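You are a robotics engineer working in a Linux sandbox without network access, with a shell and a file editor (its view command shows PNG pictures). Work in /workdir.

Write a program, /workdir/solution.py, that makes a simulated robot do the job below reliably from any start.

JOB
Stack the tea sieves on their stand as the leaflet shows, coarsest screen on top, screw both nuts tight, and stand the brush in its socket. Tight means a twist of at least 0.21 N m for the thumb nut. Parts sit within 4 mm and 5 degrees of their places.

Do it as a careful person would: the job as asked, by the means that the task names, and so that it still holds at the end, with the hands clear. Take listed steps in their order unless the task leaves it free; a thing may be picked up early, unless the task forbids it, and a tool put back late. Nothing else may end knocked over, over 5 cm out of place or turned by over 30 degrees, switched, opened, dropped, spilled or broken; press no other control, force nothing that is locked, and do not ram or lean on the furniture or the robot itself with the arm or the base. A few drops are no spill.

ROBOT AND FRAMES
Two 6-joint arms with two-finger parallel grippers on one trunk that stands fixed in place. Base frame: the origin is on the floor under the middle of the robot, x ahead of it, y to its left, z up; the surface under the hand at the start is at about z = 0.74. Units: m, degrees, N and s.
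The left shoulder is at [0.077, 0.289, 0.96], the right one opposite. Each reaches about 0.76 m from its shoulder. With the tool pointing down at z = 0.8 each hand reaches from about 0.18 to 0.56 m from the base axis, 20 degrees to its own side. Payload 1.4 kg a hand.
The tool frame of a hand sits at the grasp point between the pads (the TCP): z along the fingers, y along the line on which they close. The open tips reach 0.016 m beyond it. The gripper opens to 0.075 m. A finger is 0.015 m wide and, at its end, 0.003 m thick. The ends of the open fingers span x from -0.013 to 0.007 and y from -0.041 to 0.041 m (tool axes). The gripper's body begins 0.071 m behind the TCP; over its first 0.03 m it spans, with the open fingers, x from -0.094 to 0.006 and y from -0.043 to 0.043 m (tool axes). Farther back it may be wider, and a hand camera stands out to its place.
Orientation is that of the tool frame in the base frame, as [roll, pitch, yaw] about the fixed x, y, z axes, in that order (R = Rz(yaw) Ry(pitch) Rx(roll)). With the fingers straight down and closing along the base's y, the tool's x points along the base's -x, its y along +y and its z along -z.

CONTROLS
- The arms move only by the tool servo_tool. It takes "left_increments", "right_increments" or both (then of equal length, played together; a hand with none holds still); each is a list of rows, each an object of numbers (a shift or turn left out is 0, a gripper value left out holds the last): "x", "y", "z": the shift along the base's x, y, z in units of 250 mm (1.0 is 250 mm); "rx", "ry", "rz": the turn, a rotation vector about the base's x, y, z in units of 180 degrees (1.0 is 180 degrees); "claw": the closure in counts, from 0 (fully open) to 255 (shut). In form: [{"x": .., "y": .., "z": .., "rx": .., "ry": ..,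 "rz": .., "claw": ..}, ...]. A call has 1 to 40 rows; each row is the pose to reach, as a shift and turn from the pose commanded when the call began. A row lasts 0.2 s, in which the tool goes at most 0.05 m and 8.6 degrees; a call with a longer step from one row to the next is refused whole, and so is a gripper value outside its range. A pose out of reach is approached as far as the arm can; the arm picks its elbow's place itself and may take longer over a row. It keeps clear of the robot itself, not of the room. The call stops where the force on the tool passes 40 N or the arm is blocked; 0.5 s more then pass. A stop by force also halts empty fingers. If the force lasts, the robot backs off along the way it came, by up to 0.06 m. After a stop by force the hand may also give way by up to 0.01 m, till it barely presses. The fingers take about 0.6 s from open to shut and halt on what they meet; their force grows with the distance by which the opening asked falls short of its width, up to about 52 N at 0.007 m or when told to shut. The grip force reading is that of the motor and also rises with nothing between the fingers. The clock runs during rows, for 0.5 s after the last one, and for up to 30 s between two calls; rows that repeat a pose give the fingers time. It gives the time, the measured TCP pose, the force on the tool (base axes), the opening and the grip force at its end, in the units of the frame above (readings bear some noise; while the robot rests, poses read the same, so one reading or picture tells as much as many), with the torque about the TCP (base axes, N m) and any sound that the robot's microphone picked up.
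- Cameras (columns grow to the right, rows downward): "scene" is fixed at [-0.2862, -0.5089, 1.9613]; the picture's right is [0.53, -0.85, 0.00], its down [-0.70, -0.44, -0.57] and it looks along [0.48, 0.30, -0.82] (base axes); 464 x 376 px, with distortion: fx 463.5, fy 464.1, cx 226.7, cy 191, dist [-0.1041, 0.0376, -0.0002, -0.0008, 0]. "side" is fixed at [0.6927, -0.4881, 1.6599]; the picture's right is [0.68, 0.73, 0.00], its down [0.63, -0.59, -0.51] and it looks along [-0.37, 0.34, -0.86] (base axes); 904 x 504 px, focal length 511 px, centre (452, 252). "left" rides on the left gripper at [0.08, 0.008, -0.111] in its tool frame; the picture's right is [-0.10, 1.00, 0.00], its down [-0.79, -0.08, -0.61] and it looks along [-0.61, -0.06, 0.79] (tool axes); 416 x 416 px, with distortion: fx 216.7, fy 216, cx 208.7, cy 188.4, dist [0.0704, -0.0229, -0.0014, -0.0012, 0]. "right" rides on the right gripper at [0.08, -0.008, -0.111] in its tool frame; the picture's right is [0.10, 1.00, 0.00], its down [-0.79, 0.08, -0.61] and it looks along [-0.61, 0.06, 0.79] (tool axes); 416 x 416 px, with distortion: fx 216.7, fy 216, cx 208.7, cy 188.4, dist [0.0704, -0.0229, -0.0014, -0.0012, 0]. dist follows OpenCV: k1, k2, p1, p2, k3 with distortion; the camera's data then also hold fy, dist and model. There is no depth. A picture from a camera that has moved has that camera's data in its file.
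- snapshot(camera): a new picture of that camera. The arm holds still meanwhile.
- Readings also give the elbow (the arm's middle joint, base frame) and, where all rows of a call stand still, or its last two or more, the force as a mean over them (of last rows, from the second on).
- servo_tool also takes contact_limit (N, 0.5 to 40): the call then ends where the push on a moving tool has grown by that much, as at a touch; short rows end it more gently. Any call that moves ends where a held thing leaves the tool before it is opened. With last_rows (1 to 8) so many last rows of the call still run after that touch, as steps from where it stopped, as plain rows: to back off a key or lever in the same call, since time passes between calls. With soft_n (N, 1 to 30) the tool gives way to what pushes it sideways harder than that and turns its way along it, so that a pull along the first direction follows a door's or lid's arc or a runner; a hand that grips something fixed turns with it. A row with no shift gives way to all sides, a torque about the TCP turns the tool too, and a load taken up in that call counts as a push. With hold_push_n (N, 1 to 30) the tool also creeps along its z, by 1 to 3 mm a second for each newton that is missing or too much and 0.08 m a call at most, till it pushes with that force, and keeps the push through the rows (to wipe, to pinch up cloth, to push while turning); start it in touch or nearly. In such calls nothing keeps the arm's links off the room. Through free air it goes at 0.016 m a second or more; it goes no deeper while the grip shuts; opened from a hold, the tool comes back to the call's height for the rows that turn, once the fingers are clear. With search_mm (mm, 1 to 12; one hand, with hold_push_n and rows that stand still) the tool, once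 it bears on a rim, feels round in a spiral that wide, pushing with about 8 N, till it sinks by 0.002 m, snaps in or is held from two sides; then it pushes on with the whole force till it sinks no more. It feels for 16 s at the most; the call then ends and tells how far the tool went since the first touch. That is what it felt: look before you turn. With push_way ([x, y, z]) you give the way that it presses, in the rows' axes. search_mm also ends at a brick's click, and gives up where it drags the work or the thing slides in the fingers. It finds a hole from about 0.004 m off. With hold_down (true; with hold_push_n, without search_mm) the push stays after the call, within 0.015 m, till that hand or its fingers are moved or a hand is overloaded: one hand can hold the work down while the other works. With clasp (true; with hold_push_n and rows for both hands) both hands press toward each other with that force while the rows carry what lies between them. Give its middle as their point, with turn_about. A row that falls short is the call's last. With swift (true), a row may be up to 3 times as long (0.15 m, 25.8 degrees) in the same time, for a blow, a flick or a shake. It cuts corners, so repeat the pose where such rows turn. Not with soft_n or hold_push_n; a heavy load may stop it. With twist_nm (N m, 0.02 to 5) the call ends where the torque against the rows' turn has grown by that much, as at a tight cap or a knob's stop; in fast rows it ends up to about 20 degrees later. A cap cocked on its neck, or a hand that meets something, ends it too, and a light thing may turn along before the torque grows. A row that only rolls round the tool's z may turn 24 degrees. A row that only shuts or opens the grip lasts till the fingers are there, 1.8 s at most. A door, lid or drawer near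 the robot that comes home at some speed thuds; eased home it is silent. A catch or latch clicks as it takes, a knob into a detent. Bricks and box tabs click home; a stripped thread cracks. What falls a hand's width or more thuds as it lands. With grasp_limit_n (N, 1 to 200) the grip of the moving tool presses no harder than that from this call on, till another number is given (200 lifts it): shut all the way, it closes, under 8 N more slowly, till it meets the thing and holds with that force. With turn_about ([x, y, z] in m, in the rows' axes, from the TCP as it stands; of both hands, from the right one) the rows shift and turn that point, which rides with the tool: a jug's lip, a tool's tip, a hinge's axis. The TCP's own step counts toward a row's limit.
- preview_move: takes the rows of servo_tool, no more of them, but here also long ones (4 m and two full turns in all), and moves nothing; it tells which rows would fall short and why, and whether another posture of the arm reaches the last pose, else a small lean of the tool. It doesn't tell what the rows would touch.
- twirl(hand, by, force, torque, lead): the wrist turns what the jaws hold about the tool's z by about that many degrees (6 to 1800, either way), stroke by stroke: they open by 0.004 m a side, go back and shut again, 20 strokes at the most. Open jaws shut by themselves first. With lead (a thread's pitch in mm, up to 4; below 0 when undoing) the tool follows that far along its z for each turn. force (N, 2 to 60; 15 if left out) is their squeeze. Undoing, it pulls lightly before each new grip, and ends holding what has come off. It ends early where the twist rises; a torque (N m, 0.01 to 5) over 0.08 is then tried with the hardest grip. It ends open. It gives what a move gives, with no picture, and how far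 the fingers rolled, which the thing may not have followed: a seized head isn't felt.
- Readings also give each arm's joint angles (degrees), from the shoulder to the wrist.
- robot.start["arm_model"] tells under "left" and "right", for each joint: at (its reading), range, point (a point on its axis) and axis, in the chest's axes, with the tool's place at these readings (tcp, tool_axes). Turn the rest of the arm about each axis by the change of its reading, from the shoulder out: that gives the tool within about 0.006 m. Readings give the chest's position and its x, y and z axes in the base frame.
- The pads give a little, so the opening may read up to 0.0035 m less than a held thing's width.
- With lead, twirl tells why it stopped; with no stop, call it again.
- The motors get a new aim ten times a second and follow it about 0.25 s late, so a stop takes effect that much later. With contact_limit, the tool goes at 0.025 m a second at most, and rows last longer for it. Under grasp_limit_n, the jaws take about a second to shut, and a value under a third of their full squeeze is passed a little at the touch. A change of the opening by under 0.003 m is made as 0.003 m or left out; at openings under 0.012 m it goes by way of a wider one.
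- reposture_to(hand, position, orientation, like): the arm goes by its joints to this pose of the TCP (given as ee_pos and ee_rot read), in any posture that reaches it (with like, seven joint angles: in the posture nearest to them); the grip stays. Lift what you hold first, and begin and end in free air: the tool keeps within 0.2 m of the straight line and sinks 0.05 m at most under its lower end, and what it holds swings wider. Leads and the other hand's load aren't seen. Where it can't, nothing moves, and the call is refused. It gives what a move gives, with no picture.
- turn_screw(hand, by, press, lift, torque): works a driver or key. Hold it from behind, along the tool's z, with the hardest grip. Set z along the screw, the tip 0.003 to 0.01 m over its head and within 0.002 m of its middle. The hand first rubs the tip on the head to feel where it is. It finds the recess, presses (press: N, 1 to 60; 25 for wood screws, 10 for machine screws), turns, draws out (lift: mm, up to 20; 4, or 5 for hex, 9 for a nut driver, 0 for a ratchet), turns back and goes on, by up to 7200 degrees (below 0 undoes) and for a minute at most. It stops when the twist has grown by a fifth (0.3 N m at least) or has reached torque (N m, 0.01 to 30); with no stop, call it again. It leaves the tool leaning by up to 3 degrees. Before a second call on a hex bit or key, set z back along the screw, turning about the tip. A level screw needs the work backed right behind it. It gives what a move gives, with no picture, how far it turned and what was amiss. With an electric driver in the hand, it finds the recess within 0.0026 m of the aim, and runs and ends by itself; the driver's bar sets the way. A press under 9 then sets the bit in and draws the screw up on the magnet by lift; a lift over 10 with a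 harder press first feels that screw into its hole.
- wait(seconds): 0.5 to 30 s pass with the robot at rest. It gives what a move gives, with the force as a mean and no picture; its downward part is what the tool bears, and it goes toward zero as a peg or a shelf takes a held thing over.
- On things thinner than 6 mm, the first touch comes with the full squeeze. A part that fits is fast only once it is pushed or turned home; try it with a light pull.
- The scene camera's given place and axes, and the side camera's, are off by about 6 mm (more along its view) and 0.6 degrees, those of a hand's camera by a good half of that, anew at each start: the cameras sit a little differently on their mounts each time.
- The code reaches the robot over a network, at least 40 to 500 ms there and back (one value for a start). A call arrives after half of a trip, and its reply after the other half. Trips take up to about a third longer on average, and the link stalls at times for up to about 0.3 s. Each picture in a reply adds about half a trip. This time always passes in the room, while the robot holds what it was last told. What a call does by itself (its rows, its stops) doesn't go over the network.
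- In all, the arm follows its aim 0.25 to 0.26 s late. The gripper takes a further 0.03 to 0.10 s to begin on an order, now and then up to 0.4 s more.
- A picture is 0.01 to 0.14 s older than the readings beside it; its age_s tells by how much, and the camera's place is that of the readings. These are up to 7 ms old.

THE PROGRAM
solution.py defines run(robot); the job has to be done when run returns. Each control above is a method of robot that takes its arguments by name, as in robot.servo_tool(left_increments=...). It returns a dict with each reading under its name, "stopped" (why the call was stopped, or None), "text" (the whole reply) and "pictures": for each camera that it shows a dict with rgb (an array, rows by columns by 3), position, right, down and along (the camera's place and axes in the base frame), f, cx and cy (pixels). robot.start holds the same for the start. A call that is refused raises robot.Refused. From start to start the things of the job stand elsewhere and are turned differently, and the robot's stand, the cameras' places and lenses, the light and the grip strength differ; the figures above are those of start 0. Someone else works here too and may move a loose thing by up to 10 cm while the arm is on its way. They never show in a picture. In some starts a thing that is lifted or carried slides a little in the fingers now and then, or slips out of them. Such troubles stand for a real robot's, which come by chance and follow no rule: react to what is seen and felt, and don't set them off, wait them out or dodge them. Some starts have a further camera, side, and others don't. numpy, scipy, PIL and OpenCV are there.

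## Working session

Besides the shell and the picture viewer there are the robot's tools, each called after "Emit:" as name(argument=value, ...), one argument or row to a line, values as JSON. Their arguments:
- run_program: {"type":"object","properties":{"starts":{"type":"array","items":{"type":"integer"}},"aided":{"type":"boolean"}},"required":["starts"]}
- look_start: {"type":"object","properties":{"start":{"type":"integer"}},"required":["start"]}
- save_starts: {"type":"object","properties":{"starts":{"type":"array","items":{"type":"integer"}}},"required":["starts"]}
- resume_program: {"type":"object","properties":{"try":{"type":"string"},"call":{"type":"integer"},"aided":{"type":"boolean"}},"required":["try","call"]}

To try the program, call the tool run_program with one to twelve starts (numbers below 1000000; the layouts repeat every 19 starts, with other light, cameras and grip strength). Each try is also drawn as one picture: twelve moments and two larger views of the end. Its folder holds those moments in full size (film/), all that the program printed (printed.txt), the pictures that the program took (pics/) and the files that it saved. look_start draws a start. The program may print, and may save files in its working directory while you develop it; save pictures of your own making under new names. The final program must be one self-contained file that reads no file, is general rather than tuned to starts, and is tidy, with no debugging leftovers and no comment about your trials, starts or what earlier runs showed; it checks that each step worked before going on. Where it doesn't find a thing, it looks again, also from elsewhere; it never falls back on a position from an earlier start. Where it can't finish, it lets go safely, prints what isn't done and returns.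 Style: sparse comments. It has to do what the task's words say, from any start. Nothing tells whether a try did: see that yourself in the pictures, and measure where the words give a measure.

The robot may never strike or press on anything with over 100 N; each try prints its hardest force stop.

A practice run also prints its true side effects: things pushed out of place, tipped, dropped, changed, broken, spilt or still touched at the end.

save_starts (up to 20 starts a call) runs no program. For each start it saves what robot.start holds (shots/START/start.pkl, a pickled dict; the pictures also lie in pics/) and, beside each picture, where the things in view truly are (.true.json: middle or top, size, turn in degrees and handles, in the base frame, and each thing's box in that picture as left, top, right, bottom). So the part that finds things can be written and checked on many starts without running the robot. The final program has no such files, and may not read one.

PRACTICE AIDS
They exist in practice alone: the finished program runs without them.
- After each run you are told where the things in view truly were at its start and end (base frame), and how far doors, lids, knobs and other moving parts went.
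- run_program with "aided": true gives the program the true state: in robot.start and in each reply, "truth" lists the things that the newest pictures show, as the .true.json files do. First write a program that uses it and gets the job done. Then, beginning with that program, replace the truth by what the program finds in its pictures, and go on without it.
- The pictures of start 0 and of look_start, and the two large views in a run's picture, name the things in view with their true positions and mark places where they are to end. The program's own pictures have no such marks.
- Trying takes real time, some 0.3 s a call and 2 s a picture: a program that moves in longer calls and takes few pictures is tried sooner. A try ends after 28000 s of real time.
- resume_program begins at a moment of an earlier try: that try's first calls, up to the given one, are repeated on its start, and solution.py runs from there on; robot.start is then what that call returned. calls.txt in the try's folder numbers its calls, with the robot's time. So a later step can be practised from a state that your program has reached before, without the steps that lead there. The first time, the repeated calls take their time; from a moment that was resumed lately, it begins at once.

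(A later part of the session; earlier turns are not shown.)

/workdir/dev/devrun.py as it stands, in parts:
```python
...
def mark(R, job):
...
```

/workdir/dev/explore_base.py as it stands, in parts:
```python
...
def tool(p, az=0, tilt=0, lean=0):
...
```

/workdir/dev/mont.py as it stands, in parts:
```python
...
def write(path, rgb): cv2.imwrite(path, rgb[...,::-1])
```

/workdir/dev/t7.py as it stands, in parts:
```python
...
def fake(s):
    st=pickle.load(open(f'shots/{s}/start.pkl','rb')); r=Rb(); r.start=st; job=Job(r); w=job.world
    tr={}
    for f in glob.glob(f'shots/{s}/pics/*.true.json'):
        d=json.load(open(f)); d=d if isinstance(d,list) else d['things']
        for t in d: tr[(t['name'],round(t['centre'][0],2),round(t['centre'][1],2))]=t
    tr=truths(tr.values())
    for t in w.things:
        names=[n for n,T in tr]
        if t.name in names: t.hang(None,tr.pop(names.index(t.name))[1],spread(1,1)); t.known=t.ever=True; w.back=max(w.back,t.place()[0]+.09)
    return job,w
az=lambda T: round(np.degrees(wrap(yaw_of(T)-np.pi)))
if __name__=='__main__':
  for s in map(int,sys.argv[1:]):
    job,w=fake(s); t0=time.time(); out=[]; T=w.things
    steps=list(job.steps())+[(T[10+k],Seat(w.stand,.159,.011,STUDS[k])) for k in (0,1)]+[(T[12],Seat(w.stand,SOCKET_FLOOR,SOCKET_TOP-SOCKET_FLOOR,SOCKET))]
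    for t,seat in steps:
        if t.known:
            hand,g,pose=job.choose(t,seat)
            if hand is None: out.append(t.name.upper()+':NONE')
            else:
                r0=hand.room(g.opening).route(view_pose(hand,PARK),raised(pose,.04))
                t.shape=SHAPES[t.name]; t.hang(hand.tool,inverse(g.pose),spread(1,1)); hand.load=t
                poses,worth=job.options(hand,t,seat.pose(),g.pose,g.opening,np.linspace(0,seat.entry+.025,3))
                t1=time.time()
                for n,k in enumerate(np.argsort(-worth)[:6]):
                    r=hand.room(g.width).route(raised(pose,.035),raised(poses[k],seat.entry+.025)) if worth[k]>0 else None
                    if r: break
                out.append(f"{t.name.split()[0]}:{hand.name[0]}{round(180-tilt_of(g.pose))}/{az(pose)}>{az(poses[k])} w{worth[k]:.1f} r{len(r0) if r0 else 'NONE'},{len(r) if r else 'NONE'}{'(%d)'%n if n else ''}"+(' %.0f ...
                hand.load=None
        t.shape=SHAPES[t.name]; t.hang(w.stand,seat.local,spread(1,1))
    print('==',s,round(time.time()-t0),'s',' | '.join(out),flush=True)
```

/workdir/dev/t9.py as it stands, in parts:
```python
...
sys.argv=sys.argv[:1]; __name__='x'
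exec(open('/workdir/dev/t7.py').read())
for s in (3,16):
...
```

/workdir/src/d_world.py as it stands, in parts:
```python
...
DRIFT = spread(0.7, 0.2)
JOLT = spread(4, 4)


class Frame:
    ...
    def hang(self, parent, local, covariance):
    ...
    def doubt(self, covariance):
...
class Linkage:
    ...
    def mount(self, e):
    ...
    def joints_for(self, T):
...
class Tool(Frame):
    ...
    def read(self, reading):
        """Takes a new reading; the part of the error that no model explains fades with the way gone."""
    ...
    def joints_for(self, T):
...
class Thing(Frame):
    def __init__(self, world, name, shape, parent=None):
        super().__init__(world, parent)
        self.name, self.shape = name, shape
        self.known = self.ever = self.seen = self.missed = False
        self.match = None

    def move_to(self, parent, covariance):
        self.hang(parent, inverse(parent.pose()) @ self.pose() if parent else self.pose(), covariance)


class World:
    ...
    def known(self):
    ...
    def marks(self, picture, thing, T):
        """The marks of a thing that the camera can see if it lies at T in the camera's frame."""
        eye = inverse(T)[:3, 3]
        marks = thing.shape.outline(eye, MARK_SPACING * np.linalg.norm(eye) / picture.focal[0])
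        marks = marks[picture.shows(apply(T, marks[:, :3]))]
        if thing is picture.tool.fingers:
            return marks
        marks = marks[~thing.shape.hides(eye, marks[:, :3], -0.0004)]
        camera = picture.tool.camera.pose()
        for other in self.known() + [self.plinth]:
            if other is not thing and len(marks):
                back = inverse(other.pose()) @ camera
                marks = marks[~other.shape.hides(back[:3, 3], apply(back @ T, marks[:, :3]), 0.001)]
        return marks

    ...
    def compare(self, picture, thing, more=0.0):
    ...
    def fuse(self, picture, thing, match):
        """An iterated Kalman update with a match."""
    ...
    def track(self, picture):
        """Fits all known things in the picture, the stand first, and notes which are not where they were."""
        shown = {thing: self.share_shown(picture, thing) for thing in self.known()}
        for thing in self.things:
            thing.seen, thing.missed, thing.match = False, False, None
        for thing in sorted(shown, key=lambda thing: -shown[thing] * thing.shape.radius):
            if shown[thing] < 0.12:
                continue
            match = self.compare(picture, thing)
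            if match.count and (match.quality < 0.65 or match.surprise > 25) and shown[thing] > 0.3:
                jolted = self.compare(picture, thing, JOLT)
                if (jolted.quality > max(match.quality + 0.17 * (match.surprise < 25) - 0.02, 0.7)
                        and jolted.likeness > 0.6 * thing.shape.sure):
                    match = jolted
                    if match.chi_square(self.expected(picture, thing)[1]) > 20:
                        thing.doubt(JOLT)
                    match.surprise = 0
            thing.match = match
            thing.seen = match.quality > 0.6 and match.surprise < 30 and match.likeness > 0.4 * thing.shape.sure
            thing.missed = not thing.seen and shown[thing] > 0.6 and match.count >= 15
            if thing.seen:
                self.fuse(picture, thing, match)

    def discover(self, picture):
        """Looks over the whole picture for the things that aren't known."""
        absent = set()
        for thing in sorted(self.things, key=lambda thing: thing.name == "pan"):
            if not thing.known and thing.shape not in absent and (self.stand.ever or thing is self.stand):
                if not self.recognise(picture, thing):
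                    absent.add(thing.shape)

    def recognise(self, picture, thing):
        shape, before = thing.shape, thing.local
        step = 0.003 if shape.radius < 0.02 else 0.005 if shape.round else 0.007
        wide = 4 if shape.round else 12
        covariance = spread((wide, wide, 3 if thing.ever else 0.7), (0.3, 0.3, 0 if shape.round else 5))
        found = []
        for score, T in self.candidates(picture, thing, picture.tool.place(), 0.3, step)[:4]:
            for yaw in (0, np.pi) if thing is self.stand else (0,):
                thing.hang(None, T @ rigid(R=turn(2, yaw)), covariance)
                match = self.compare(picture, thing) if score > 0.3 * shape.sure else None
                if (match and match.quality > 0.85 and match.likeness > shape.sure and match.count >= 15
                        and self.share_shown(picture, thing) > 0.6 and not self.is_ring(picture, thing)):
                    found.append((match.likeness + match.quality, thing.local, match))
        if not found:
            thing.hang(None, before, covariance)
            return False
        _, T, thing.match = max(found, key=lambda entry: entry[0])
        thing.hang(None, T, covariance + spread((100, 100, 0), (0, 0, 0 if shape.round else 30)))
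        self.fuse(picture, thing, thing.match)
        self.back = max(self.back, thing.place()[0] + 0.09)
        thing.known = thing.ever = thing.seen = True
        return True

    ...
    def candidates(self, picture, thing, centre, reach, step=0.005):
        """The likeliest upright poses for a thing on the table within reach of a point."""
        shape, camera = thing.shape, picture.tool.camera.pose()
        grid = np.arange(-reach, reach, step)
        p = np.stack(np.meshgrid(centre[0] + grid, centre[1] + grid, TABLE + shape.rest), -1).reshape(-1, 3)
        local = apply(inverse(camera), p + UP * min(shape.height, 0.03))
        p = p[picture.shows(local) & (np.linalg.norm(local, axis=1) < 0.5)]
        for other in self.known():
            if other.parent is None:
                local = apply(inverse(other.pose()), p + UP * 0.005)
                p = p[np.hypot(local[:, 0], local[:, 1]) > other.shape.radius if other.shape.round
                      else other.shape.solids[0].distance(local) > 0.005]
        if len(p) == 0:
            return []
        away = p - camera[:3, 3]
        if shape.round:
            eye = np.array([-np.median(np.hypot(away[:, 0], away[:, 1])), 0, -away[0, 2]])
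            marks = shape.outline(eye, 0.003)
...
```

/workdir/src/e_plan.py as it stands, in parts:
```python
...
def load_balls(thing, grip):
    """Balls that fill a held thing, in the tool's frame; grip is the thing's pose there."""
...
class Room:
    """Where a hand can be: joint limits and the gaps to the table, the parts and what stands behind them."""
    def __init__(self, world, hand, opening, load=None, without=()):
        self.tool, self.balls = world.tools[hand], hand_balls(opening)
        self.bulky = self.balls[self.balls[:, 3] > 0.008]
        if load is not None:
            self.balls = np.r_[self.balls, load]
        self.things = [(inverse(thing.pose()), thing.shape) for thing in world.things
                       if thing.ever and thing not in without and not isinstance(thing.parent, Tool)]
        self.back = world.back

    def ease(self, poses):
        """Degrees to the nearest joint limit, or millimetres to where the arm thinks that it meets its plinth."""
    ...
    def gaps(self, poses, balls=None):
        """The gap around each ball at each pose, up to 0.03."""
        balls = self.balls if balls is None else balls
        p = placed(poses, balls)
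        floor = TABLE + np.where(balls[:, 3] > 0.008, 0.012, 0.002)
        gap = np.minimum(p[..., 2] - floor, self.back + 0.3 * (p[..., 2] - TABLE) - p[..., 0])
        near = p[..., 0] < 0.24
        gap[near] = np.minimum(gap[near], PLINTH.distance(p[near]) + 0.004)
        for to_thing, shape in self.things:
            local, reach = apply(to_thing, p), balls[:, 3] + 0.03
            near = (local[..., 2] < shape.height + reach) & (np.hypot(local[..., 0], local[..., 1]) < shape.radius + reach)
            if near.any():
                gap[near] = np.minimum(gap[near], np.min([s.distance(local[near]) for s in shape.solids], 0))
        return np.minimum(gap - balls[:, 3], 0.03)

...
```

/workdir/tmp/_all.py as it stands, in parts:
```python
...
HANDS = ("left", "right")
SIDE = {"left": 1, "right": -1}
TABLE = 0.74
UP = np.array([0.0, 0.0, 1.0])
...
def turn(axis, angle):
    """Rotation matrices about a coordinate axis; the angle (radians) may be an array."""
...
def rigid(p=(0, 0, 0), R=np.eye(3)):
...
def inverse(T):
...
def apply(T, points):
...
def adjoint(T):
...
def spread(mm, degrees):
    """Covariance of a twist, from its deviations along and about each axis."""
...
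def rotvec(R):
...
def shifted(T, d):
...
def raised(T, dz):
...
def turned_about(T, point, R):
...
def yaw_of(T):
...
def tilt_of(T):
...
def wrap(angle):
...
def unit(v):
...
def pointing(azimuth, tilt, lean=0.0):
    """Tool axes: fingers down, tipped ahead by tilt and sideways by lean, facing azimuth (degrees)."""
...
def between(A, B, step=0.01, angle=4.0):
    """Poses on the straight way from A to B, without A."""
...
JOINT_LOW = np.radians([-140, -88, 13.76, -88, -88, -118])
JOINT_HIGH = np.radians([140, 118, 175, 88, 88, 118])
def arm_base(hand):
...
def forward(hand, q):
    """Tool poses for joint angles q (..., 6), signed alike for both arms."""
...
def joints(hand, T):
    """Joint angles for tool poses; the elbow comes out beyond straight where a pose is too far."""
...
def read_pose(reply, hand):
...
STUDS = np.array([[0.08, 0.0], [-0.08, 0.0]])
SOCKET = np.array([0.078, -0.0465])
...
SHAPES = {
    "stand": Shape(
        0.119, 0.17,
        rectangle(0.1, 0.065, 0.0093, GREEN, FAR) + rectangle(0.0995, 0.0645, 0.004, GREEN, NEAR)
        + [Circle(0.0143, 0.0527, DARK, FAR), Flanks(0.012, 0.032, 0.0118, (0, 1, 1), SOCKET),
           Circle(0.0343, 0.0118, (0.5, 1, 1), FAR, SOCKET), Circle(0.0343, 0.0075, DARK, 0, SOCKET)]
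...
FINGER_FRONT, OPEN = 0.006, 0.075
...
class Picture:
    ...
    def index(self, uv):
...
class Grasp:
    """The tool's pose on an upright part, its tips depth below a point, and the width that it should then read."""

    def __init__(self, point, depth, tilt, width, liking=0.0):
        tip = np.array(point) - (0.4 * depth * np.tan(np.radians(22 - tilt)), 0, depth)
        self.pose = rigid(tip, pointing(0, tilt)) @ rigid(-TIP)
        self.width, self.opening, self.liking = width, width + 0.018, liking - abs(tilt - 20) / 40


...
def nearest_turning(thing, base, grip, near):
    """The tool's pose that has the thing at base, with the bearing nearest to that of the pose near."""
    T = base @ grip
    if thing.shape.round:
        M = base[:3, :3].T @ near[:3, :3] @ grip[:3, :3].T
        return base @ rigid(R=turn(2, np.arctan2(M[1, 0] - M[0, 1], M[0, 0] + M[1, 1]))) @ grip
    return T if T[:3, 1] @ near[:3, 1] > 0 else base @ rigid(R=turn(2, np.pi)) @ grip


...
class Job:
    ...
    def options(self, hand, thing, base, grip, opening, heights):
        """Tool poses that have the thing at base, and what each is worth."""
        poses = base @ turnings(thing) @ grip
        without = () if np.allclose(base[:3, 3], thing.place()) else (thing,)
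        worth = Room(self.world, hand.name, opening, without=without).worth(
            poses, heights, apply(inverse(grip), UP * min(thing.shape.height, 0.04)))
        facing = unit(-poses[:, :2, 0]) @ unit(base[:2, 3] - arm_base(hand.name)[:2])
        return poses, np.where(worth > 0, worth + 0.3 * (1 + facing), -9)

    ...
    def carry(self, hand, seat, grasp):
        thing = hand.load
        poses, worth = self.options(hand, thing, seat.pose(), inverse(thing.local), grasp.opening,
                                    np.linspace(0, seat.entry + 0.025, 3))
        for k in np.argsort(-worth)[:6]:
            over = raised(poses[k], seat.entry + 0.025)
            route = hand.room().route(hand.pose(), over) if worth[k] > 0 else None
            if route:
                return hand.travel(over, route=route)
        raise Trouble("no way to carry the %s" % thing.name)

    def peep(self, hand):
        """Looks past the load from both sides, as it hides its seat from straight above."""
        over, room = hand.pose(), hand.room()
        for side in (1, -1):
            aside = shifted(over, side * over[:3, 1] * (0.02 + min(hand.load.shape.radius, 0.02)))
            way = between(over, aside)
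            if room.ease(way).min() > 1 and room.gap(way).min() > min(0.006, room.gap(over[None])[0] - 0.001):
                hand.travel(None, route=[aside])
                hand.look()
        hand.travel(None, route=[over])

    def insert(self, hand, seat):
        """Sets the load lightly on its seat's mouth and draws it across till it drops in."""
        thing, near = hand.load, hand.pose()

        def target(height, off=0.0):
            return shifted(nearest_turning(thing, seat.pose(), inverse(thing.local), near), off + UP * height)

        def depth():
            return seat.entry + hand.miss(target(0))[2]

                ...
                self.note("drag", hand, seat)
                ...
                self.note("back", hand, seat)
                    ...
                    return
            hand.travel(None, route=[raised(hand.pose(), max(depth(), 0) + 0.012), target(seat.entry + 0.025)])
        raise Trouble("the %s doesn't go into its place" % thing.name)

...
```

View /workdir/tmp/a.png

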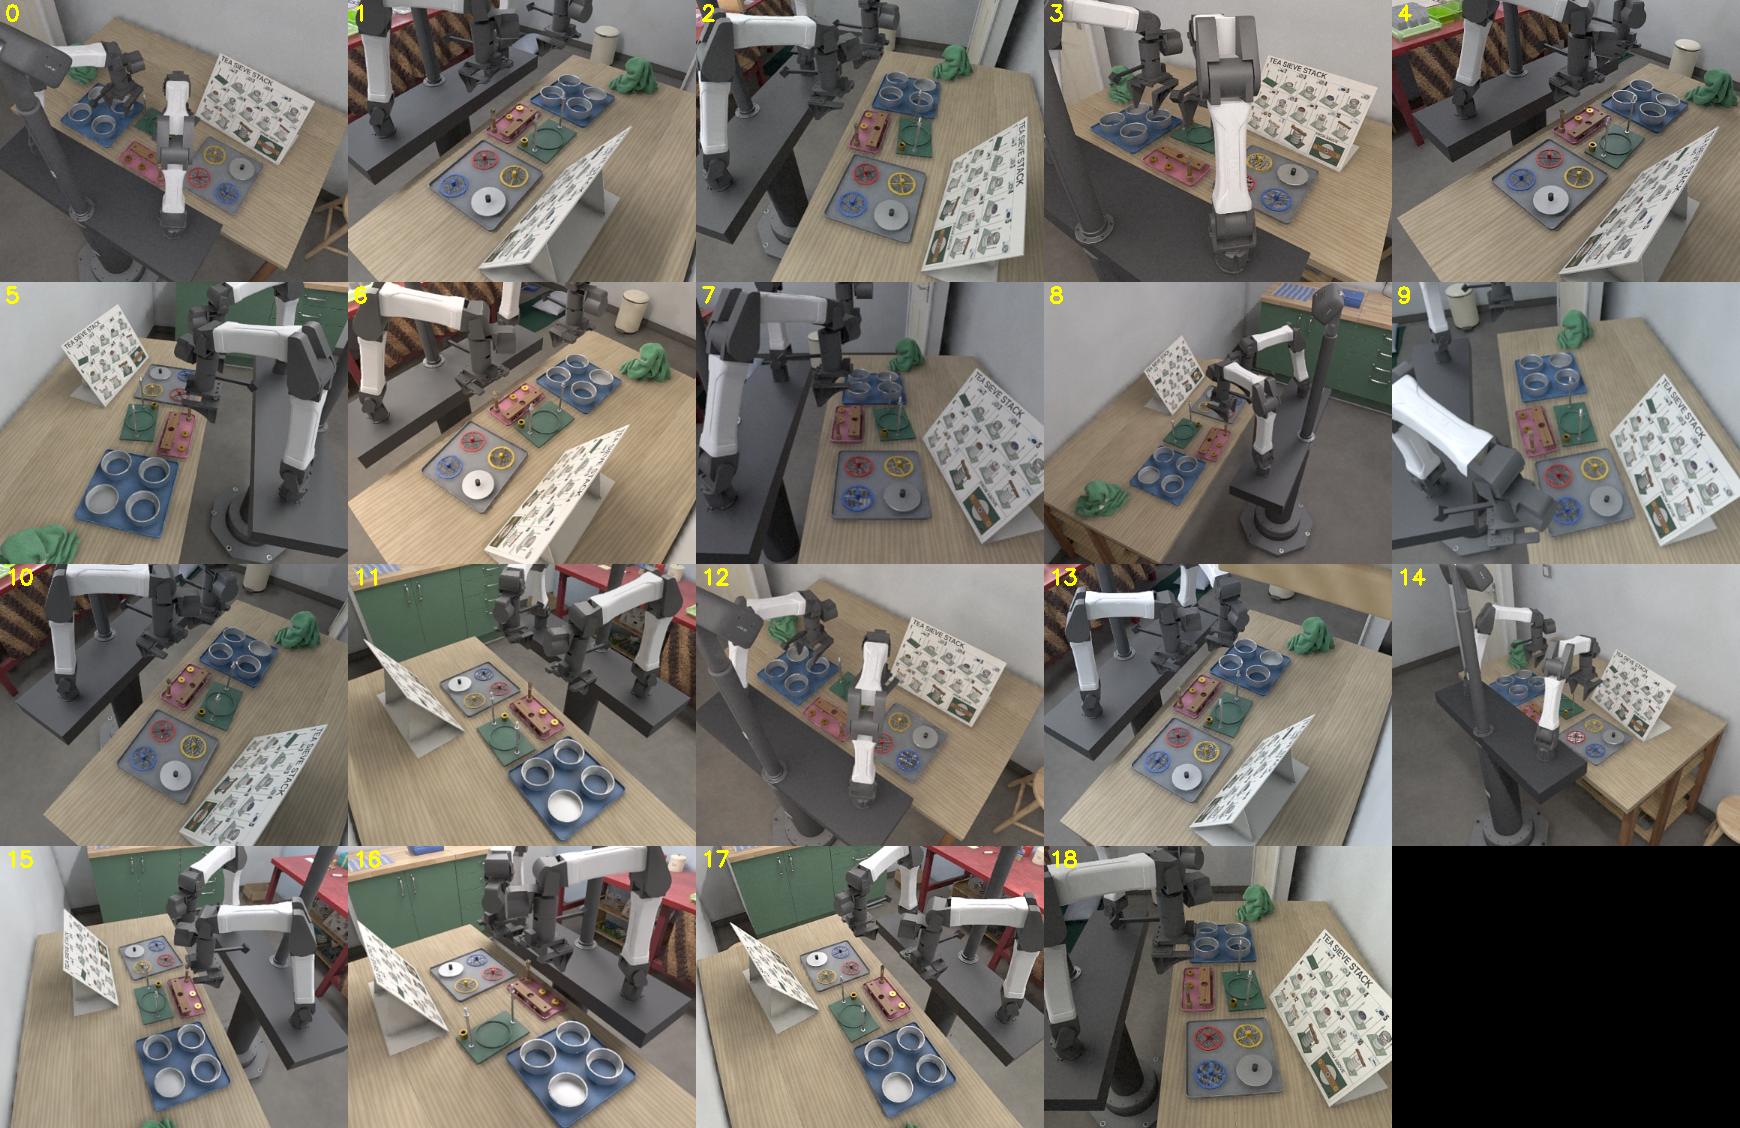

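```bash
cd /workdir; cp -r src tmp/src_ctx3; python - <<'E'
def edit(p,*pairs):
    s=open(p).read()
    for a,b in zip(pairs[::2],pairs[1::2]):
        assert s.count(a)==1,(p,a,s.count(a))
        s=s.replace(a,b)
    open(p,'w').write(s)
edit('src/d_world.py',
'''JOLT = spread(4, 4)
''','''JOLT = spread(4, 4)
SLIP = spread((5, 0.7, 5), (2, 10, 2))
''',
'''        self.known = self.ever = self.seen = self.missed = False
        self.match = None

    def move_to(self, parent, covariance):
        self.hang(parent, inverse(parent.pose()) @ self.pose() if parent else self.pose(), covariance)
''','''        self.known = self.seen = self.missed = False
        self.lost, self.match = True, None

    def move_to(self, parent, covariance):
        self.hang(parent, inverse(parent.pose()) @ self.pose() if parent else self.pose(), covariance)

    def held(self):
        return isinstance(self.parent, Tool)

    def in_own_axes(self, covariance):
        """Carries the covariance of a twist over from the parent's frame."""
        G = adjoint(inverse(self.local))
        return G @ covariance @ G.T
''',
'''            if other is not thing and len(marks):
                back''','''            if other is not thing and not (other.lost and other.known) and len(marks):
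                back''',
'''                jolted = self.compare(picture, thing, JOLT)
''','''                jolt = thing.in_own_axes(SLIP) if thing.held() else JOLT
                jolted = self.compare(picture, thing, jolt)
''',
'''                        thing.doubt(JOLT)''','''                        thing.doubt(jolt)''',
'''            if thing.seen:
                self.fuse(picture, thing, match)
''','''            if thing.lost:
                thing.seen = thing.seen and match.quality > 0.75 and shown[thing] > 0.5
            if thing.seen:
                thing.lost = False
                self.fuse(picture, thing, match)
''',
'''        """Looks over the whole picture for the things that aren't known."""''','''        """Looks over the whole picture for the things that are lost."""''',
'''            if not thing.known and thing.shape not in absent and (self.stand.ever or thing is self.stand):''',
'''            if thing.lost and thing.shape not in absent and (self.stand.known or thing is self.stand):''',
'''        shape, before = thing.shape, thing.local
''','''        shape, before = thing.shape, thing.pose()
''',
'''3 if thing.ever else 0.7''','''3 if thing.known else 0.7''',
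'''        self.back = max(self.back, thing.place()[0] + 0.09)
        thing.known = thing.ever = thing.seen = True
''','''        self.back = max(self.back, thing.place()[0] + 0.1)
        thing.known, thing.seen, thing.lost = True, True, False
''',
'''            if other.parent is None:
                local''','''            if other.parent is None and not other.lost:
                local''')
edit('src/e_plan.py',
'''        self.things = [(inverse(thing.pose()), thing.shape) for thing in world.things
                       if thing.ever and thing not in without and not isinstance(thing.parent, Tool)]
        self.back = world.back
''','''        self.things = [(inverse(thing.pose()), thing.shape) for thing in world.known()
                       if thing not in without and not thing.held()]
        self.back, self.middle = world.back, world.stand.place()[1]
''',
'''        gap = np.minimum(p[..., 2] - floor, self.back + 0.3 * (p[..., 2] - TABLE) - p[..., 0])
''','''        leaflet = self.back + 0.3 * (p[..., 2] - TABLE) + 0.6 * np.maximum(p[..., 1] - self.middle, 0)
        gap = np.minimum(p[..., 2] - floor, leaflet - p[..., 0])
''')
E
cat > src/f_hand.py <<'E'


# ---------------------------------------------------------------- moving a hand

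STIFFNESS = np.array([80, 80, 80, 12, 12, 12])
FRICTION = np.radians([0.12, 0.28, 0.1, 0.18, 0.2, 0.2])
WEIGHTS = {"pan": 1.8, "ring": 1.8, "lid": 1.5, "bar": 0.5, "nut": 0.6}
SLIDE = spread((1.0, 0.2, 1.0), (0.5, 1.5, 0.5))


class Trouble(Exception):
    """A step didn't work."""


class Hand:
    """One arm, moved by the true poses of its tool."""

    def __init__(self, robot, world, name):
        self.robot, self.world, self.name, self.tool = robot, world, name, world.tools[name]
        self.aim, self.astray, self.reply = self.tool.reading, False, robot.start
        self.load = self.grasp = None

    def pose(self):
        return self.tool.pose()

    def miss(self, T):
        return T[:3, 3] - self.pose()[:3, 3]

    def room(self, opening=None):
        load = load_balls(self.load, self.load.local) if self.load else None
        return Room(self.world, self.name, self.tool.opening if opening is None else opening, load)

    def torque_about(self, point):
        """The upward part of the torque on the tool, about a point."""
        force, torque = self.reply[self.name + "_ft_force"], self.reply[self.name + "_wrist_torque"]
        return torque[2] + np.cross(self.pose()[:3, 3] - point, force)[2]

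    def play(self, aims, opening=None, **options):
        """Runs through commanded poses; tells whether it got to the last one."""
        aims = [T for A, B in zip([self.aim, *aims], aims) for T in between(A, B, 0.045, 8.5)]
        claw = {} if opening is None else {"claw": int(round(255 * (1 - min(opening, OPEN) / OPEN)))}
        for first in range(0, len(aims), 40):
            part = aims[first:first + 40]
            steps = [np.r_[(T - self.aim)[:3, 3] / 0.25, rotvec(T @ inverse(self.aim)) / np.pi] for T in part]
            rows = [dict(zip(("x", "y", "z", "rx", "ry", "rz"), step.tolist()), **claw) for step in steps]
            self.reply = self.robot.servo_tool(**{self.name + "_increments": rows}, **options)
            self.tool.opening = self.reply[self.name + "_grip_width"]
            self.tool.read(read_pose(self.reply, self.name))
            short = " ".join(str(text) for key, text in self.reply.items() if "out of reach" in key)
            arrived = not (short or self.reply["stopped"])
            self.aim = part[-1] if arrived else self.tool.reading
            if short:
                row = re.match(r"row (\d+).*short by 0\.00?[012]? m", short)
                if row and not self.reply["stopped"]:
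                    self.aim = rigid(part[int(row.group(1)) - 1][:3, 3], self.aim[:3, :3])
                self.astray = True
            if self.load and self.tool.opening < 0.4 * self.grasp.width:
                self.lose()
            if not arrived:
                return False
        return True

    def sag(self, q):
        if self.load is None:
            return 0.0
        z = (forward(self.name, q + 1e-4 * np.eye(7, 6)) @ self.load.local)[:, 2, 3]
        return WEIGHTS.get(self.load.name, 0.2) * (z[:6] - z[6]) / 1e-4 / STIFFNESS

    def command(self, T, near=False):
        """The pose to command so as to get to T. On a short way part of the joints' present lag stays."""
        q = self.tool.joints_for(T)
        aim = q + self.sag(q)
        if near:
            now = joints(self.name, self.aim)
            aim += 0.6 * np.clip(now - self.tool.parent.q - self.sag(q), -0.015, 0.015)
            aim += FRICTION * np.tanh((aim - now) / 0.004)
        return forward(self.name, np.clip(aim, JOINT_LOW + 0.005, JOINT_HIGH - 0.005))

    def glide(self, aim, step):
        way = between(self.aim, aim, step, 7)
        if not self.play([*way, way[-1]]):
            raise Trouble("the %s hand was stopped" % self.name)

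    def nudge(self, shift, step=0.003):
        q = joints(self.name, shifted(self.aim, shift))
        self.glide(forward(self.name, np.clip(q, JOINT_LOW + 0.005, JOINT_HIGH - 0.005)), step)

    def lower(self, T, within=0.001, tries=3):
        """Comes down to T and nudges the tool sideways, never back up, as the joints lag otherwise on that way."""
        for _ in range(tries):
            miss = self.miss(T)
            if np.hypot(miss[0], miss[1]) < within and miss[2] > -0.002:
                return
            self.glide(self.command(raised(T, -max(miss[2], 0)), near=True), 0.007)

    def follow(self, route, opening=None):
        """Goes straight from pose to pose, to end in free air."""
        aims, last = [], self.aim
        for via in route:
            way = between(last, self.command(via), 0.022 if self.load else 0.03, 7.5)
            aims, last = aims + [*way, way[-1], way[-1]], way[-1]
        if not self.play(aims[:-1], opening):
            return False
        if self.astray:
            # After a row that fell short, only a reading in free air tells the commanded pose.
            self.aim, self.astray = forward(self.name, self.tool.parent.q + self.sag(self.tool.parent.q)), False
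        return True

    def rise(self, height):
        self.follow([raised(self.pose(), height)])

    def travel(self, T, opening=None, route=None):
        if opening is not None and opening < self.tool.opening - 0.003:
            room = self.room(opening)
            if self.room().gap(T[None])[0] < 0.015 < room.gap(self.pose()[None])[0]:
                self.grip(opening)
        route = route or self.room(max(self.tool.opening, opening or 0)).route(self.pose(), T)
        if route is None:
            raise Trouble("no free way for the %s hand" % self.name)
        if not self.follow(route, opening) or np.linalg.norm(self.miss(T)) > 0.015:
            raise Trouble("the %s hand was held up on its way" % self.name)

    def grip(self, opening, force=200):
        self.play([self.aim] * 2, opening, grasp_limit_n=force)

    def take(self, thing, grasp):
        self.grip(0, 35)
        if abs(self.tool.opening - grasp.width) > 0.0025 + 0.04 * grasp.width:
            self.grip(grasp.opening)
            raise Trouble("the grip on the %s missed" % thing.name)
        thing.shape, self.load, self.grasp = SHAPES[thing.name], thing, grasp
        thing.move_to(self.tool, spread(0, 0))
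        thing.doubt(thing.in_own_axes(spread((2, 1.5, 1.5), (2.5, 3, 3))))

    def let_go(self):
        thing, self.load = self.load, None
        thing.move_to(None, spread((1.5, 1.5, 2), 2))
        self.grip(self.grasp.opening)

    def lose(self):
        thing, self.load = self.load, None
        thing.hang(None, rigid((*thing.place()[:2], TABLE + thing.shape.rest)), JOLT)
        thing.lost = True
        raise Trouble("the %s slipped out of the fingers" % thing.name)

    def look(self):
        if self.load:
            self.load.doubt(self.load.in_own_axes(SLIDE))
        shot = self.robot.snapshot(camera=self.name)["pictures"][self.name]
        picture = self.world.picture(self.name, shot)
        self.world.track(picture)
        return picture
E
cat > src/g_job.py <<'E'


# ---------------------------------------------------------------- grips and seats

PLATE, PITCH, SKIRT, LEDGE = 0.01, 0.034, 0.008, 0.011
RIMS = PLATE + 0.03 + PITCH * np.arange(4)
BAR_SEAT, NUT_SEAT, THREAD_TOP, STUD_TIP = 0.146, 0.156, 0.163, 0.17
SOCKET_FLOOR, SOCKET_TOP = 0.0105, 0.0343
TIP = np.array([0.001, 0.0, 0.016])
AZIMUTHS = np.radians(np.arange(-170, 181, 10))
PICK_HEIGHTS = (0, 0.015, 0.04)
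OVER = 0.02


class Grasp:
    """The tool's pose on an upright part, its tips depth below a point, and the width that it should then read."""

    def __init__(self, point, depth, tilt, width, liking=0.0):
        tip = np.array(point) - (0.4 * depth * np.tan(np.radians(22 - tilt)), 0, depth)
        self.pose = rigid(tip, pointing(0, tilt)) @ rigid(-TIP)
        self.width, self.opening, self.liking = width, width + 0.018, liking - abs(tilt - 20) / 40


def grasps(name):
    top, tilts = SHAPES[name].height, (5, 14, 22, 30, 36, 42)
    if name in ("pan", "ring"):
        return [Grasp((0, side * 0.049, top), 0.017, tilt, 0.004) for tilt in tilts for side in (1, -1)]
    if name.endswith("screen"):
        return [Grasp((0, 0, top), 0.014, tilt, 0.012) for tilt in tilts]
    if name == "lid":
        return [Grasp((0, 0, top), 0.017, tilt, 0.0152) for tilt in tilts]
    if name == "bar":
        return [Grasp((x, 0, top), 0.0085, tilt, 0.0375, -3 * abs(x)) for tilt in tilts for x in (-0.02, 0, 0.025)]
    if name == "nut":
        return [Grasp((0, 0, top), 0.011, tilt, 0.0288) for tilt in (-15, -5) + tilts]
    return [Grasp((0, 0, z), 0.016, tilt, 0.0136, tilt / 40 - 0.5 - 10 * (z - 0.06))
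            for tilt in (-20, -10, 20, 30, 42, 48, 54, 60) for z in (0.06, 0.07)]


class Seat:
    """Where a part belongs, on the stand or (without one) on the table, and how far above that it begins to enter."""

    def __init__(self, stand, local, entry=0.0, below=None):
        self.stand, self.local, self.entry, self.below = stand, local, entry, below

    def pose(self, play=0.0003):
        """The pose of the seated part: centred on the part below, and by some play nearer to the stand's axis."""
        T = self.stand.pose() @ self.local if self.stand else self.local
        if self.below is None:
            return T
        off = apply(inverse(T), self.below.place()) * (1, 1, 0)
        return T @ rigid(off - unit(off) * min(np.linalg.norm(off), play))

    def heights(self):
        return np.linspace(0, self.entry + OVER, 3)

    def offset(self, thing):
        return inverse(self.pose()) @ thing.pose()

    def holds(self, thing):
        T = self.offset(thing)
        slope = np.hypot(T[2, 0], T[2, 1]) if thing.shape.round else abs(T[2, 0])
        high = T[2, 3] + thing.shape.radius * slope
        return not thing.lost and np.hypot(T[0, 3], T[1, 3]) < 0.004 and high < max(0.003, 0.25 * self.entry)


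def turnings(thing):
    return rigid(R=turn(2, AZIMUTHS if thing.shape.round else np.array([0, np.pi])))


def resting(thing):
    """A thing's pose, set upright unless it clearly leans."""
    T = thing.pose()
    return T if tilt_of(T) > 6 else rigid(T[:3, 3], turn(2, yaw_of(T)))


def rolled(degrees):
    """A roll of the bar about its length, which its holes allow and which lets the arm reach farther."""
    return turned_about(np.eye(4), UP * 0.004, turn(0, np.radians(degrees)))


def nearest_turning(thing, base, grip, near):
    """The tool's pose that has the thing at base, with the bearing nearest to that of the pose near."""
    T = base @ grip
    if thing.shape.round:
        M = base[:3, :3].T @ near[:3, :3] @ grip[:3, :3].T
        return base @ rigid(R=turn(2, np.arctan2(M[1, 0] - M[0, 1], M[0, 0] + M[1, 1]))) @ grip
    return T if T[:3, 1] @ near[:3, 1] > 0 else base @ rigid(R=turn(2, np.pi)) @ grip


# ---------------------------------------------------------------- looking for things

VIEWS = (((0.38, 0.12, 1.0), -35, 15), ((0.3, 0.12, 0.98), 0, 0), ((0.37, 0.36, 1.0), 5, 12),
         ((0.25, 0.14, 0.97), -70, 0), ((0.25, 0.33, 1.0), -10, 3), ((0.46, 0.22, 0.98), -15, 25))
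PARK = ((0.28, 0.42, 1.0), -10, 10)
SIGHT = np.array([-0.38, 0.0, 0.925])
TABLE_SPOTS = np.array([(x, y, TABLE) for x in (0.28, 0.48) for y in (-0.45, -0.27, -0.09, 0.09, 0.27, 0.45)])


def view_pose(hand, view):
    p, azimuth, tilt = view
    return rigid(np.multiply(p, (1, SIDE[hand.name], 1)), pointing(azimuth * SIDE[hand.name], tilt))


class Lookout:
    """Both hands, as the bearers of their cameras."""

    def __init__(self, robot):
        self.world = World(robot.start)
        self.hands = [Hand(robot, self.world, name) for name in HANDS]
        self.stand = self.world.stand

    def survey(self):
        for view, hand in itertools.product(VIEWS, self.hands):
            hand.follow([view_pose(hand, view)])
            self.world.discover(hand.look())
            if all(thing.known for thing in self.world.things):
                return

    def park(self, hand):
        if np.linalg.norm(hand.miss(view_pose(hand, PARK))) > 0.03:
            hand.travel(view_pose(hand, PARK))

    def make_way_for(self, hand):
        for other in self.hands:
            if other is not hand:
                self.park(other)

    def viewpoints(self, point, distance, count):
        """Hands and poses from which a camera sees a point, the nearest first and then from other sides."""
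        R = np.array([pointing(azimuth, tilt) for azimuth in range(-120, 121, 20) for tilt in (0, 15, 30, 45)])
        views = []
        for hand in self.hands:
            room = hand.room(OPEN)
            poses = rigid(point - R @ (distance * SIGHT + hand.tool.mount[:3, 3]), R)
            sight = np.c_[np.linspace(0, 0.7 * distance, 12)[:, None] * SIGHT + hand.tool.mount[:3, 3], np.zeros(12)]
            poses = poses[(room.ease(poses) > 5) & (room.gap(poses) > 0.025)]
            for T, clear in zip(poses, room.gaps(poses, sight).min(1)):
                effort = np.linalg.norm(hand.miss(T)) + 0.1 * np.linalg.norm(rotvec(T @ inverse(hand.pose())))
                views.append([effort - 15 * min(clear, 0.02), hand, T])
        for _ in range(min(count, len(views))):
            _, hand, T = views.pop(int(np.argmin([view[0] for view in views])))
            yield hand, T
            for view in views:
                view[0] += 2 * np.exp(-np.linalg.norm(rotvec(view[2] @ inverse(T))) ** 2)

    def look_from(self, hand, T, opening=None):
        self.make_way_for(hand)
        route = hand.room(max(hand.tool.opening, opening or 0)).route(hand.pose(), T)
        if route:
            hand.travel(T, opening, route)
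            self.world.discover(hand.look())

    def find(self, thing):
        """Looks for a lost thing around its last place, and then all over the table."""
        last = thing.place() if thing.known else np.array([0.4, 0.0, TABLE])
        spots = sorted(TABLE_SPOTS, key=lambda spot: np.linalg.norm(spot - last))
        for point, count in [(last, 3)] + [(spot, 1) for spot in spots] + [(last, 6)]:
            for hand, T in self.viewpoints(point, 0.33, count) if thing.lost else ():
                self.look_from(hand, T, OPEN)
                if not thing.lost:
                    return
        if thing.lost:
            raise Trouble("the %s can't be found" % thing.name)

    def sight(self, hand, thing):
        """Makes sure of a thing that ought to be in the hand camera's view."""
        picture = hand.look()
        if not thing.seen:
            thing.lost = True
            self.world.discover(picture)
            raise Trouble("the %s is not where it was" % thing.name)

    def sight_stand(self, hand):
        hand.look()
        family = [thing for thing in self.world.things if self.stand in (thing, thing.parent)]
        if not any(thing.seen for thing in family) and any(thing.match and thing.match.count > 25 for thing in family):
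            self.stand.lost = True
            raise Trouble("the stand is not where it was")


# ---------------------------------------------------------------- picking and placing

class Fitter(Lookout):
    def __init__(self, robot):
        super().__init__(robot)
        self.homes = {}

    def options(self, hand, thing, base, grip, opening, heights):
        """Tool poses that have the thing at base, and what each is worth."""
        poses = base @ turnings(thing) @ grip
        without = () if np.allclose(base[:3, 3], thing.place()) else (thing,)
        worth = Room(self.world, hand.name, opening, without=without).worth(
            poses, heights, apply(inverse(grip), UP * min(thing.shape.height, 0.04)))
        facing = unit(-poses[:, :2, 0]) @ unit(base[:2, 3] - arm_base(hand.name)[:2])
        return poses, np.where(worth > 0, worth + 0.3 * (1 + facing), -9)

    def seatings(self, hand, thing, seat, grip, opening):
        """Worth, tool pose and roll of the ways to seat a thing, the best first."""
        ways = []
        for roll in (0, 3, -3, 6, -6, 9, -9, 12, -12) if seat.stand and not thing.shape.round else (0,):
            poses, worth = self.options(hand, thing, seat.pose() @ rolled(roll), grip, opening, seat.heights())
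            ways += [(w - (roll / 12) ** 2 - abs(roll) / 20, T, roll) for w, T in zip(worth, poses) if w > 0]
        return sorted(ways, key=lambda way: -way[0])

    def plans(self, thing, start, seat):
        """Worth, hand, grasp and picking pose of the ways to take a thing from start to its seat, the best first."""
        plans = []
        for hand, grasp in itertools.product(self.hands, grasps(thing.name)):
            picks, worth = self.options(hand, thing, start, grasp.pose, grasp.opening, PICK_HEIGHTS)
            for placing, _, _ in self.seatings(hand, thing, seat, grasp.pose, grasp.opening)[:1] if worth.max() > 0 else ():
                plans.append((min(worth.max(), placing) + 0.3 * placing + grasp.liking, hand, grasp, picks[worth.argmax()]))
        return sorted(plans, key=lambda plan: -plan[0])

    def free_places(self, thing):
        """Places on the trays that this thing or a large one has left."""
        others = [other for other in self.world.known() if other is not thing and other.parent is None]
        return [Seat(None, home) for owner, home in self.homes.items()
                if (owner is thing or owner.shape.round and thing.shape.round and owner.shape.radius > 0.04)
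                and not any(other.shape.round and np.linalg.norm((other.place() - home[:3, 3])[:2])
                            < other.shape.radius + thing.shape.radius + 0.01 for other in others)]

    def relay(self, thing, seat):
        """Sets a thing down where it can be taken on to its seat."""
        legs = []
        for place in self.free_places(thing):
            second = self.plans(thing, place.pose(), seat)
            first = second and self.plans(thing, resting(thing), place)
            if first:
                legs.append((min(first[0][0], second[0][0]), first[0], place))
        if not legs:
            raise Trouble("the %s is out of reach" % thing.name)
        _, (_, hand, grasp, near), place = max(legs, key=lambda leg: leg[0])
        self.pick(hand, thing, grasp, near)
        self.put_down(hand, place)

    def pick(self, hand, thing, grasp, near):
        def target(height):
            return raised(nearest_turning(thing, resting(thing), grasp.pose, near), height)

        self.make_way_for(hand)
        for _ in range(2):
            hand.travel(target(0.04), grasp.opening)
            self.sight(hand, thing)
            if np.linalg.norm(hand.miss(target(0.04))[:2]) < 0.009:
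                break
        hand.lower(target(0.02), 0.003, 2)
        self.sight(hand, thing)
        hand.lower(target(0), 0.0015)
        if hand.miss(target(0))[2] < -0.005:
            raise Trouble("the fingers didn't get round the %s" % thing.name)
        self.homes.setdefault(thing, resting(thing))
        hand.take(thing, grasp)
        hand.rise(0.035)
        hand.look()

    def carry(self, hand, seat):
        """Brings the load over a seat; gives the roll with which it is to enter."""
        thing = hand.load
        for _, T, roll in self.seatings(hand, thing, seat, inverse(thing.local), hand.grasp.opening)[:6]:
            over = raised(T, seat.entry + OVER)
            route = hand.room().route(hand.pose(), over)
            if route:
                hand.travel(over, route=route)
                return roll
        raise Trouble("no way to carry the %s" % thing.name)

    def put_down(self, hand, place):
        thing = hand.load
        self.carry(hand, place)
        for height in (0.008, 0):
            hand.look()
            hand.lower(raised(nearest_turning(thing, place.pose(), inverse(thing.local), hand.pose()), height), 0.003, 2)
        hand.let_go()
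        hand.rise(0.04)
        hand.look()

    def peep(self, hand):
        """Looks past the load from both sides, as it hides its seat from straight above."""
        over, room = hand.pose(), hand.room()
        for side in (1, -1):
            aside = shifted(over, side * unit(over[:3, 1] * (1, 1, 0)) * (0.02 + min(hand.load.shape.radius, 0.02)))
            way = between(over, aside)
            if room.ease(way).min() > 1 and room.gap(way).min() > min(0.006, room.gap(over[None])[0] - 0.001):
                hand.follow([aside])
                self.sight_stand(hand)
        hand.follow([over])

    def insert(self, hand, seat, roll):
        """Sets the load lightly on its seat's mouth and draws it across till it drops in."""
        thing, near = hand.load, hand.pose()
        stacked, entered = thing.shape.round and thing.shape.radius > 0.04, min(0.0035, seat.entry - 0.002)
        last = 0.0 if abs(roll) < 4 else seat.entry - 0.01

        def target(height, off=0.0, play=0.0003):
            base = seat.pose(play) @ rolled(roll)
            return shifted(nearest_turning(thing, base, inverse(thing.local), near), off + UP * height)

        def depth():
            return seat.entry + hand.miss(target(0))[2]

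        for attempt in range(12):
            way = turn(2, yaw_of(near) + 2.4 * (attempt - 1))[:, 0]
            off = -0.002 * way * (attempt > 0)
            if attempt % 4 == 0 and (attempt or not stacked):
                self.peep(hand)
            self.sight_stand(hand)
            if np.linalg.norm(hand.miss(target(0))[:2]) > 0.008 or depth() > -0.008:
                hand.follow([target(seat.entry + OVER)])
            hand.lower(target(seat.entry + 0.011, off), 0.002, 2)
            hand.look()
            hand.lower(target(seat.entry + 0.004, off), 0.0007, 4)
            hand.nudge(UP * min(depth() - 0.008, -0.003))
            self.note("touch", hand, seat)
            if depth() < entered:
                pressed, before = hand.aim, hand.pose()
                hand.nudge(0.009 * (way if attempt else unit(hand.miss(target(0)) * (1, 1, 0))) - 0.001 * UP, 0.002)
                self.note("drag", hand, seat)
                hand.nudge((pressed - hand.aim + 0.7 * (hand.pose() - before))[:3, 3] * (1, 1, 0) - 0.002 * UP)
                self.note("back", hand, seat)
            if depth() > entered:
                for _ in range(2):
                    miss = hand.miss(target(last, play=0.001)) * (stacked, stacked, 1)
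                    if np.hypot(miss[0], miss[1]) > 0.001 or miss[2] < -0.001:
                        hand.nudge(np.clip(miss, (-0.003, -0.003, -1), (0.003, 0.003, 0)), 0.004)
                        self.note("down", hand, seat)
                if depth() > seat.entry - last - max(0.002, 0.15 * seat.entry):
                    return
            hand.follow([raised(hand.pose(), max(depth(), 0) + 0.01), target(seat.entry + OVER)])
        raise Trouble("the %s doesn't go into its place" % thing.name)

    def note(self, *a):
        pass

    def inspect(self, hand, thing, seat):
        """Sees whether a thing that was let go sits in its seat, from other sides too if it doesn't seem to."""
        self.settle(thing, seat, spread((1, 1, 1.2), 0.8))
        hand.look()
        for hand, T in self.viewpoints(thing.place() + UP * thing.shape.height, 0.2, 3):
            if thing.seen and seat.holds(thing):
                break
            self.look_from(hand, T)
        thing.lost = not thing.seen

    def settle(self, thing, seat, covariance):
        off = np.clip(seat.offset(thing)[:3, 3] * (1, 1, 0), -0.0012, 0.0012)
        yaw = np.pi * (not thing.shape.round and seat.offset(thing)[0, 0] < 0)
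        thing.hang(self.stand, inverse(self.stand.pose()) @ seat.pose() @ rigid(off, turn(2, yaw)), covariance)

    def recover(self):
        """Gets both hands empty and clear of the parts."""
        for hand in self.hands:
            if hand.room().gap(hand.pose()[None])[0] < 0.02:
                hand.rise(0.04)
            if hand.load:
                hand.look()
                thing = hand.load
                places = [place for place in self.free_places(thing)
                          if self.seatings(hand, thing, place, inverse(thing.local), hand.grasp.opening)]
                self.put_down(hand, places[-1] if places else Seat(None, self.homes[thing]))

    def persist(self, step, *arguments):
        """Tries a step again after trouble."""
        for left in range(7, -1, -1):
            try:
                if left < 7:
                    self.recover()
                return step(*arguments)
            except Trouble as trouble:
                if not left or "can't be found" in str(trouble):
                    raise
                print("Trying again, as", trouble)

    def install(self, thing, seat):
        self.find(self.stand)
        self.find(thing)
        if not seat.holds(thing):
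            if not self.plans(thing, resting(thing), seat):
                self.relay(thing, seat)
            for _, hand, grasp, near in self.plans(thing, resting(thing), seat)[:1]:
                self.pick(hand, thing, grasp, near)
                self.insert(hand, seat, self.carry(hand, seat))
                hand.let_go()
                hand.rise(0.04)
                self.inspect(hand, thing, seat)
        if not seat.holds(thing):
            raise Trouble("the %s doesn't sit right" % thing.name)
        self.settle(thing, seat, spread((0.7, 0.7, 0.4), 0.3))


# ---------------------------------------------------------------- screwing a nut down

THREAD, MOST_TURNS = 0.00125, 10
LOOSE, FIRM = 0.044, 0.0245
TIGHT, SNUG = 0.21, 0.34


class Screwing:
    """Strokes of one hand about a stud's axis, with the tool tilted so that the arm can reach."""

    def __init__(self, fitter, nut, seat):
        self.fitter, self.nut, self.seat = fitter, nut, seat
        self.turned, self.frictions = 0.0, [0.12]
        self.hand = self.grasp = None
        self.low = self.high = 0.0

    def plan(self):
        """Chooses the hand and the tilt that allow the longest stroke."""
        best, bearings = -np.inf, np.radians(np.arange(0, 360, 4))
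        for hand, grasp in itertools.product(self.fitter.hands, grasps("nut")):
            poses = self.seat.pose() @ rigid(R=turn(2, bearings)) @ grasp.pose
            room = Room(self.fitter.world, hand.name, LOOSE, without=(self.nut,))
            worth = room.worth(poses, (NUT_SEAT - THREAD_TOP, 0, 0.012), apply(inverse(grasp.pose), UP * 0.016))
            for span in re.finditer("1{5,}", "".join("01"[int(w > 0.2)] for w in np.tile(worth, 2))):
                middle, half = 2 * (span.start() + span.end() - 1), min(2 * (len(span.group()) - 1), 60)
                value = half + 15 * grasp.liking - 20 * np.linalg.norm(hand.miss(poses[0]))
                if value > best:
                    best, self.hand, self.grasp, self.low, self.high = value, hand, grasp, middle - half, middle + half
        if best == -np.inf:
            raise Trouble("no hand can turn the nut")

    def place(self):
        sunk = min(self.turned / 360 * THREAD, THREAD_TOP - NUT_SEAT)
        return raised(self.seat.local, -sunk)

    def pose(self, bearing, dz=0.0):
        return self.fitter.stand.pose() @ self.place() @ rigid(UP * dz, turn(2, np.radians(bearing))) @ self.grasp.pose

    def bearing(self):
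        middle = (self.low + self.high) / 2
        return middle + np.degrees(wrap(yaw_of(self.hand.pose() @ inverse(self.pose(middle)))))

    def swing(self, to, opening, dz=0.0, **options):
        """Sets the opening and turns to a bearing."""
        start = self.bearing()
        way = np.linspace(start, to, int(abs(to - start) / 8.2) + 2)[1:]
        return self.hand.play([self.hand.aim] + [self.hand.command(self.pose(b, dz)) for b in way], opening, **options)

    def torque(self):
        return self.hand.torque_about(self.seat.pose()[:3, 3])

    def look(self):
        self.nut.hang(self.fitter.stand, self.place(), spread((0.3, 0.3, 2), 0.5))
        self.fitter.sight_stand(self.hand)

    def work(self):
        self.fitter.find(self.fitter.stand)
        self.plan()
        hand, middle = self.hand, (self.low + self.high) / 2
        self.fitter.make_way_for(hand)
        hand.travel(self.pose(middle, 0.025), LOOSE)
        self.look()
        hand.grip(LOOSE)
        hand.lower(self.pose(middle), 0.002)
        for stroke in itertools.count():
            if self.turned > 360 * MOST_TURNS:
                raise Trouble("the nut doesn't come tight")
            if not self.swing(self.high, LOOSE):
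                raise Trouble("the %s hand was stopped at the nut" % hand.name)
            if stroke % 4 == 0:
                self.look()
            free = self.swing(self.low, FIRM, -0.003 if self.turned < 720 else -0.001, twist_nm=0.18)
            self.note("stroke")
            if abs(hand.tool.opening - self.grasp.width) > 0.002:
                hand.grip(LOOSE)
                raise Trouble("the fingers lost the nut")
            self.turned += self.high - self.bearing()
            if free and self.torque() < np.median(self.frictions) + 0.13 and self.turned < 360 * 7:
                self.frictions.append(self.torque())
            elif self.tighten():
                self.turned = 360 * (THREAD_TOP - NUT_SEAT) / THREAD
                hand.rise(0.03)
                self.look()
                return

    def tighten(self):
        """Turns in small steps with the hardest grip; tells whether the twist got well beyond tight."""
        hand, friction, best = self.hand, max(np.median(self.frictions), 0.08), 0.0
        for _ in range(3):
            bearing = min((self.low + self.high) / 2 + 20, self.high)
            self.swing(bearing, LOOSE)
            self.look()
            hand.lower(self.pose(bearing), 0.0012, 2)
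            hand.grip(0)
            twists = [0.0]
            while bearing > self.low and best < SNUG and twists[-1] > max(twists) - 0.15:
                step = 3 if twists[-1] > 0.08 or best > 0.1 else 6
                bearing, self.turned = bearing - step, self.turned + step
                hand.play([hand.command(self.pose(bearing))] * 2)
                twists.append(self.torque() - friction)
                best = max(best, min(twists[-2:]))
                self.note("wring")
                if len(twists) > 4 and best < 0.1:
                    break
            hand.grip(LOOSE)
            if not 0.1 < best < SNUG:
                break
        return best > TIGHT + 0.03

    def note(self, what):
        pass


# ---------------------------------------------------------------- the job

def steps(fitter):
    """What is to be done, in order: a description, a method and its arguments."""
    stand, pan, *rings, fine, medium, coarse, lid, bar, nut, other_nut, brush = fitter.world.things

    def placing(thing, z, entry, at=(0, 0), below=None):
        return "place the " + thing.name, fitter.install, thing, Seat(stand, rigid((*at, z)), entry, below)

    todo = [placing(pan, PLATE, 0.0045)]
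    for rim_height, below, ring, sieve in zip(RIMS, [pan, *rings], rings, (fine, medium, coarse)):
        todo.append(placing(ring, rim_height - SKIRT, SKIRT, below=below))
        todo.append(placing(sieve, rim_height - SKIRT + LEDGE, ring.shape.height - LEDGE, below=ring))
    todo.append(placing(lid, RIMS[3] - SKIRT, SKIRT, below=rings[2]))
    todo.append(placing(bar, BAR_SEAT, STUD_TIP - BAR_SEAT))
    for thing, stud in zip((nut, other_nut), STUDS):
        todo.append(placing(thing, THREAD_TOP, STUD_TIP - THREAD_TOP, stud))
        todo.append(("screw the nut tight", Screwing(fitter, thing, todo[-1][3]).work))
    todo.append(placing(brush, SOCKET_FLOOR, SOCKET_TOP - SOCKET_FLOOR, SOCKET))
    return todo


def withdraw(fitter):
    """Sets down what is held and takes both hands out of the way."""
    for step in [fitter.recover] * 2 + [lambda hand=hand: fitter.park(hand) for hand in fitter.hands]:
        try:
            step()
        except Trouble as trouble:
            print("While withdrawing,", trouble)


def run(robot):
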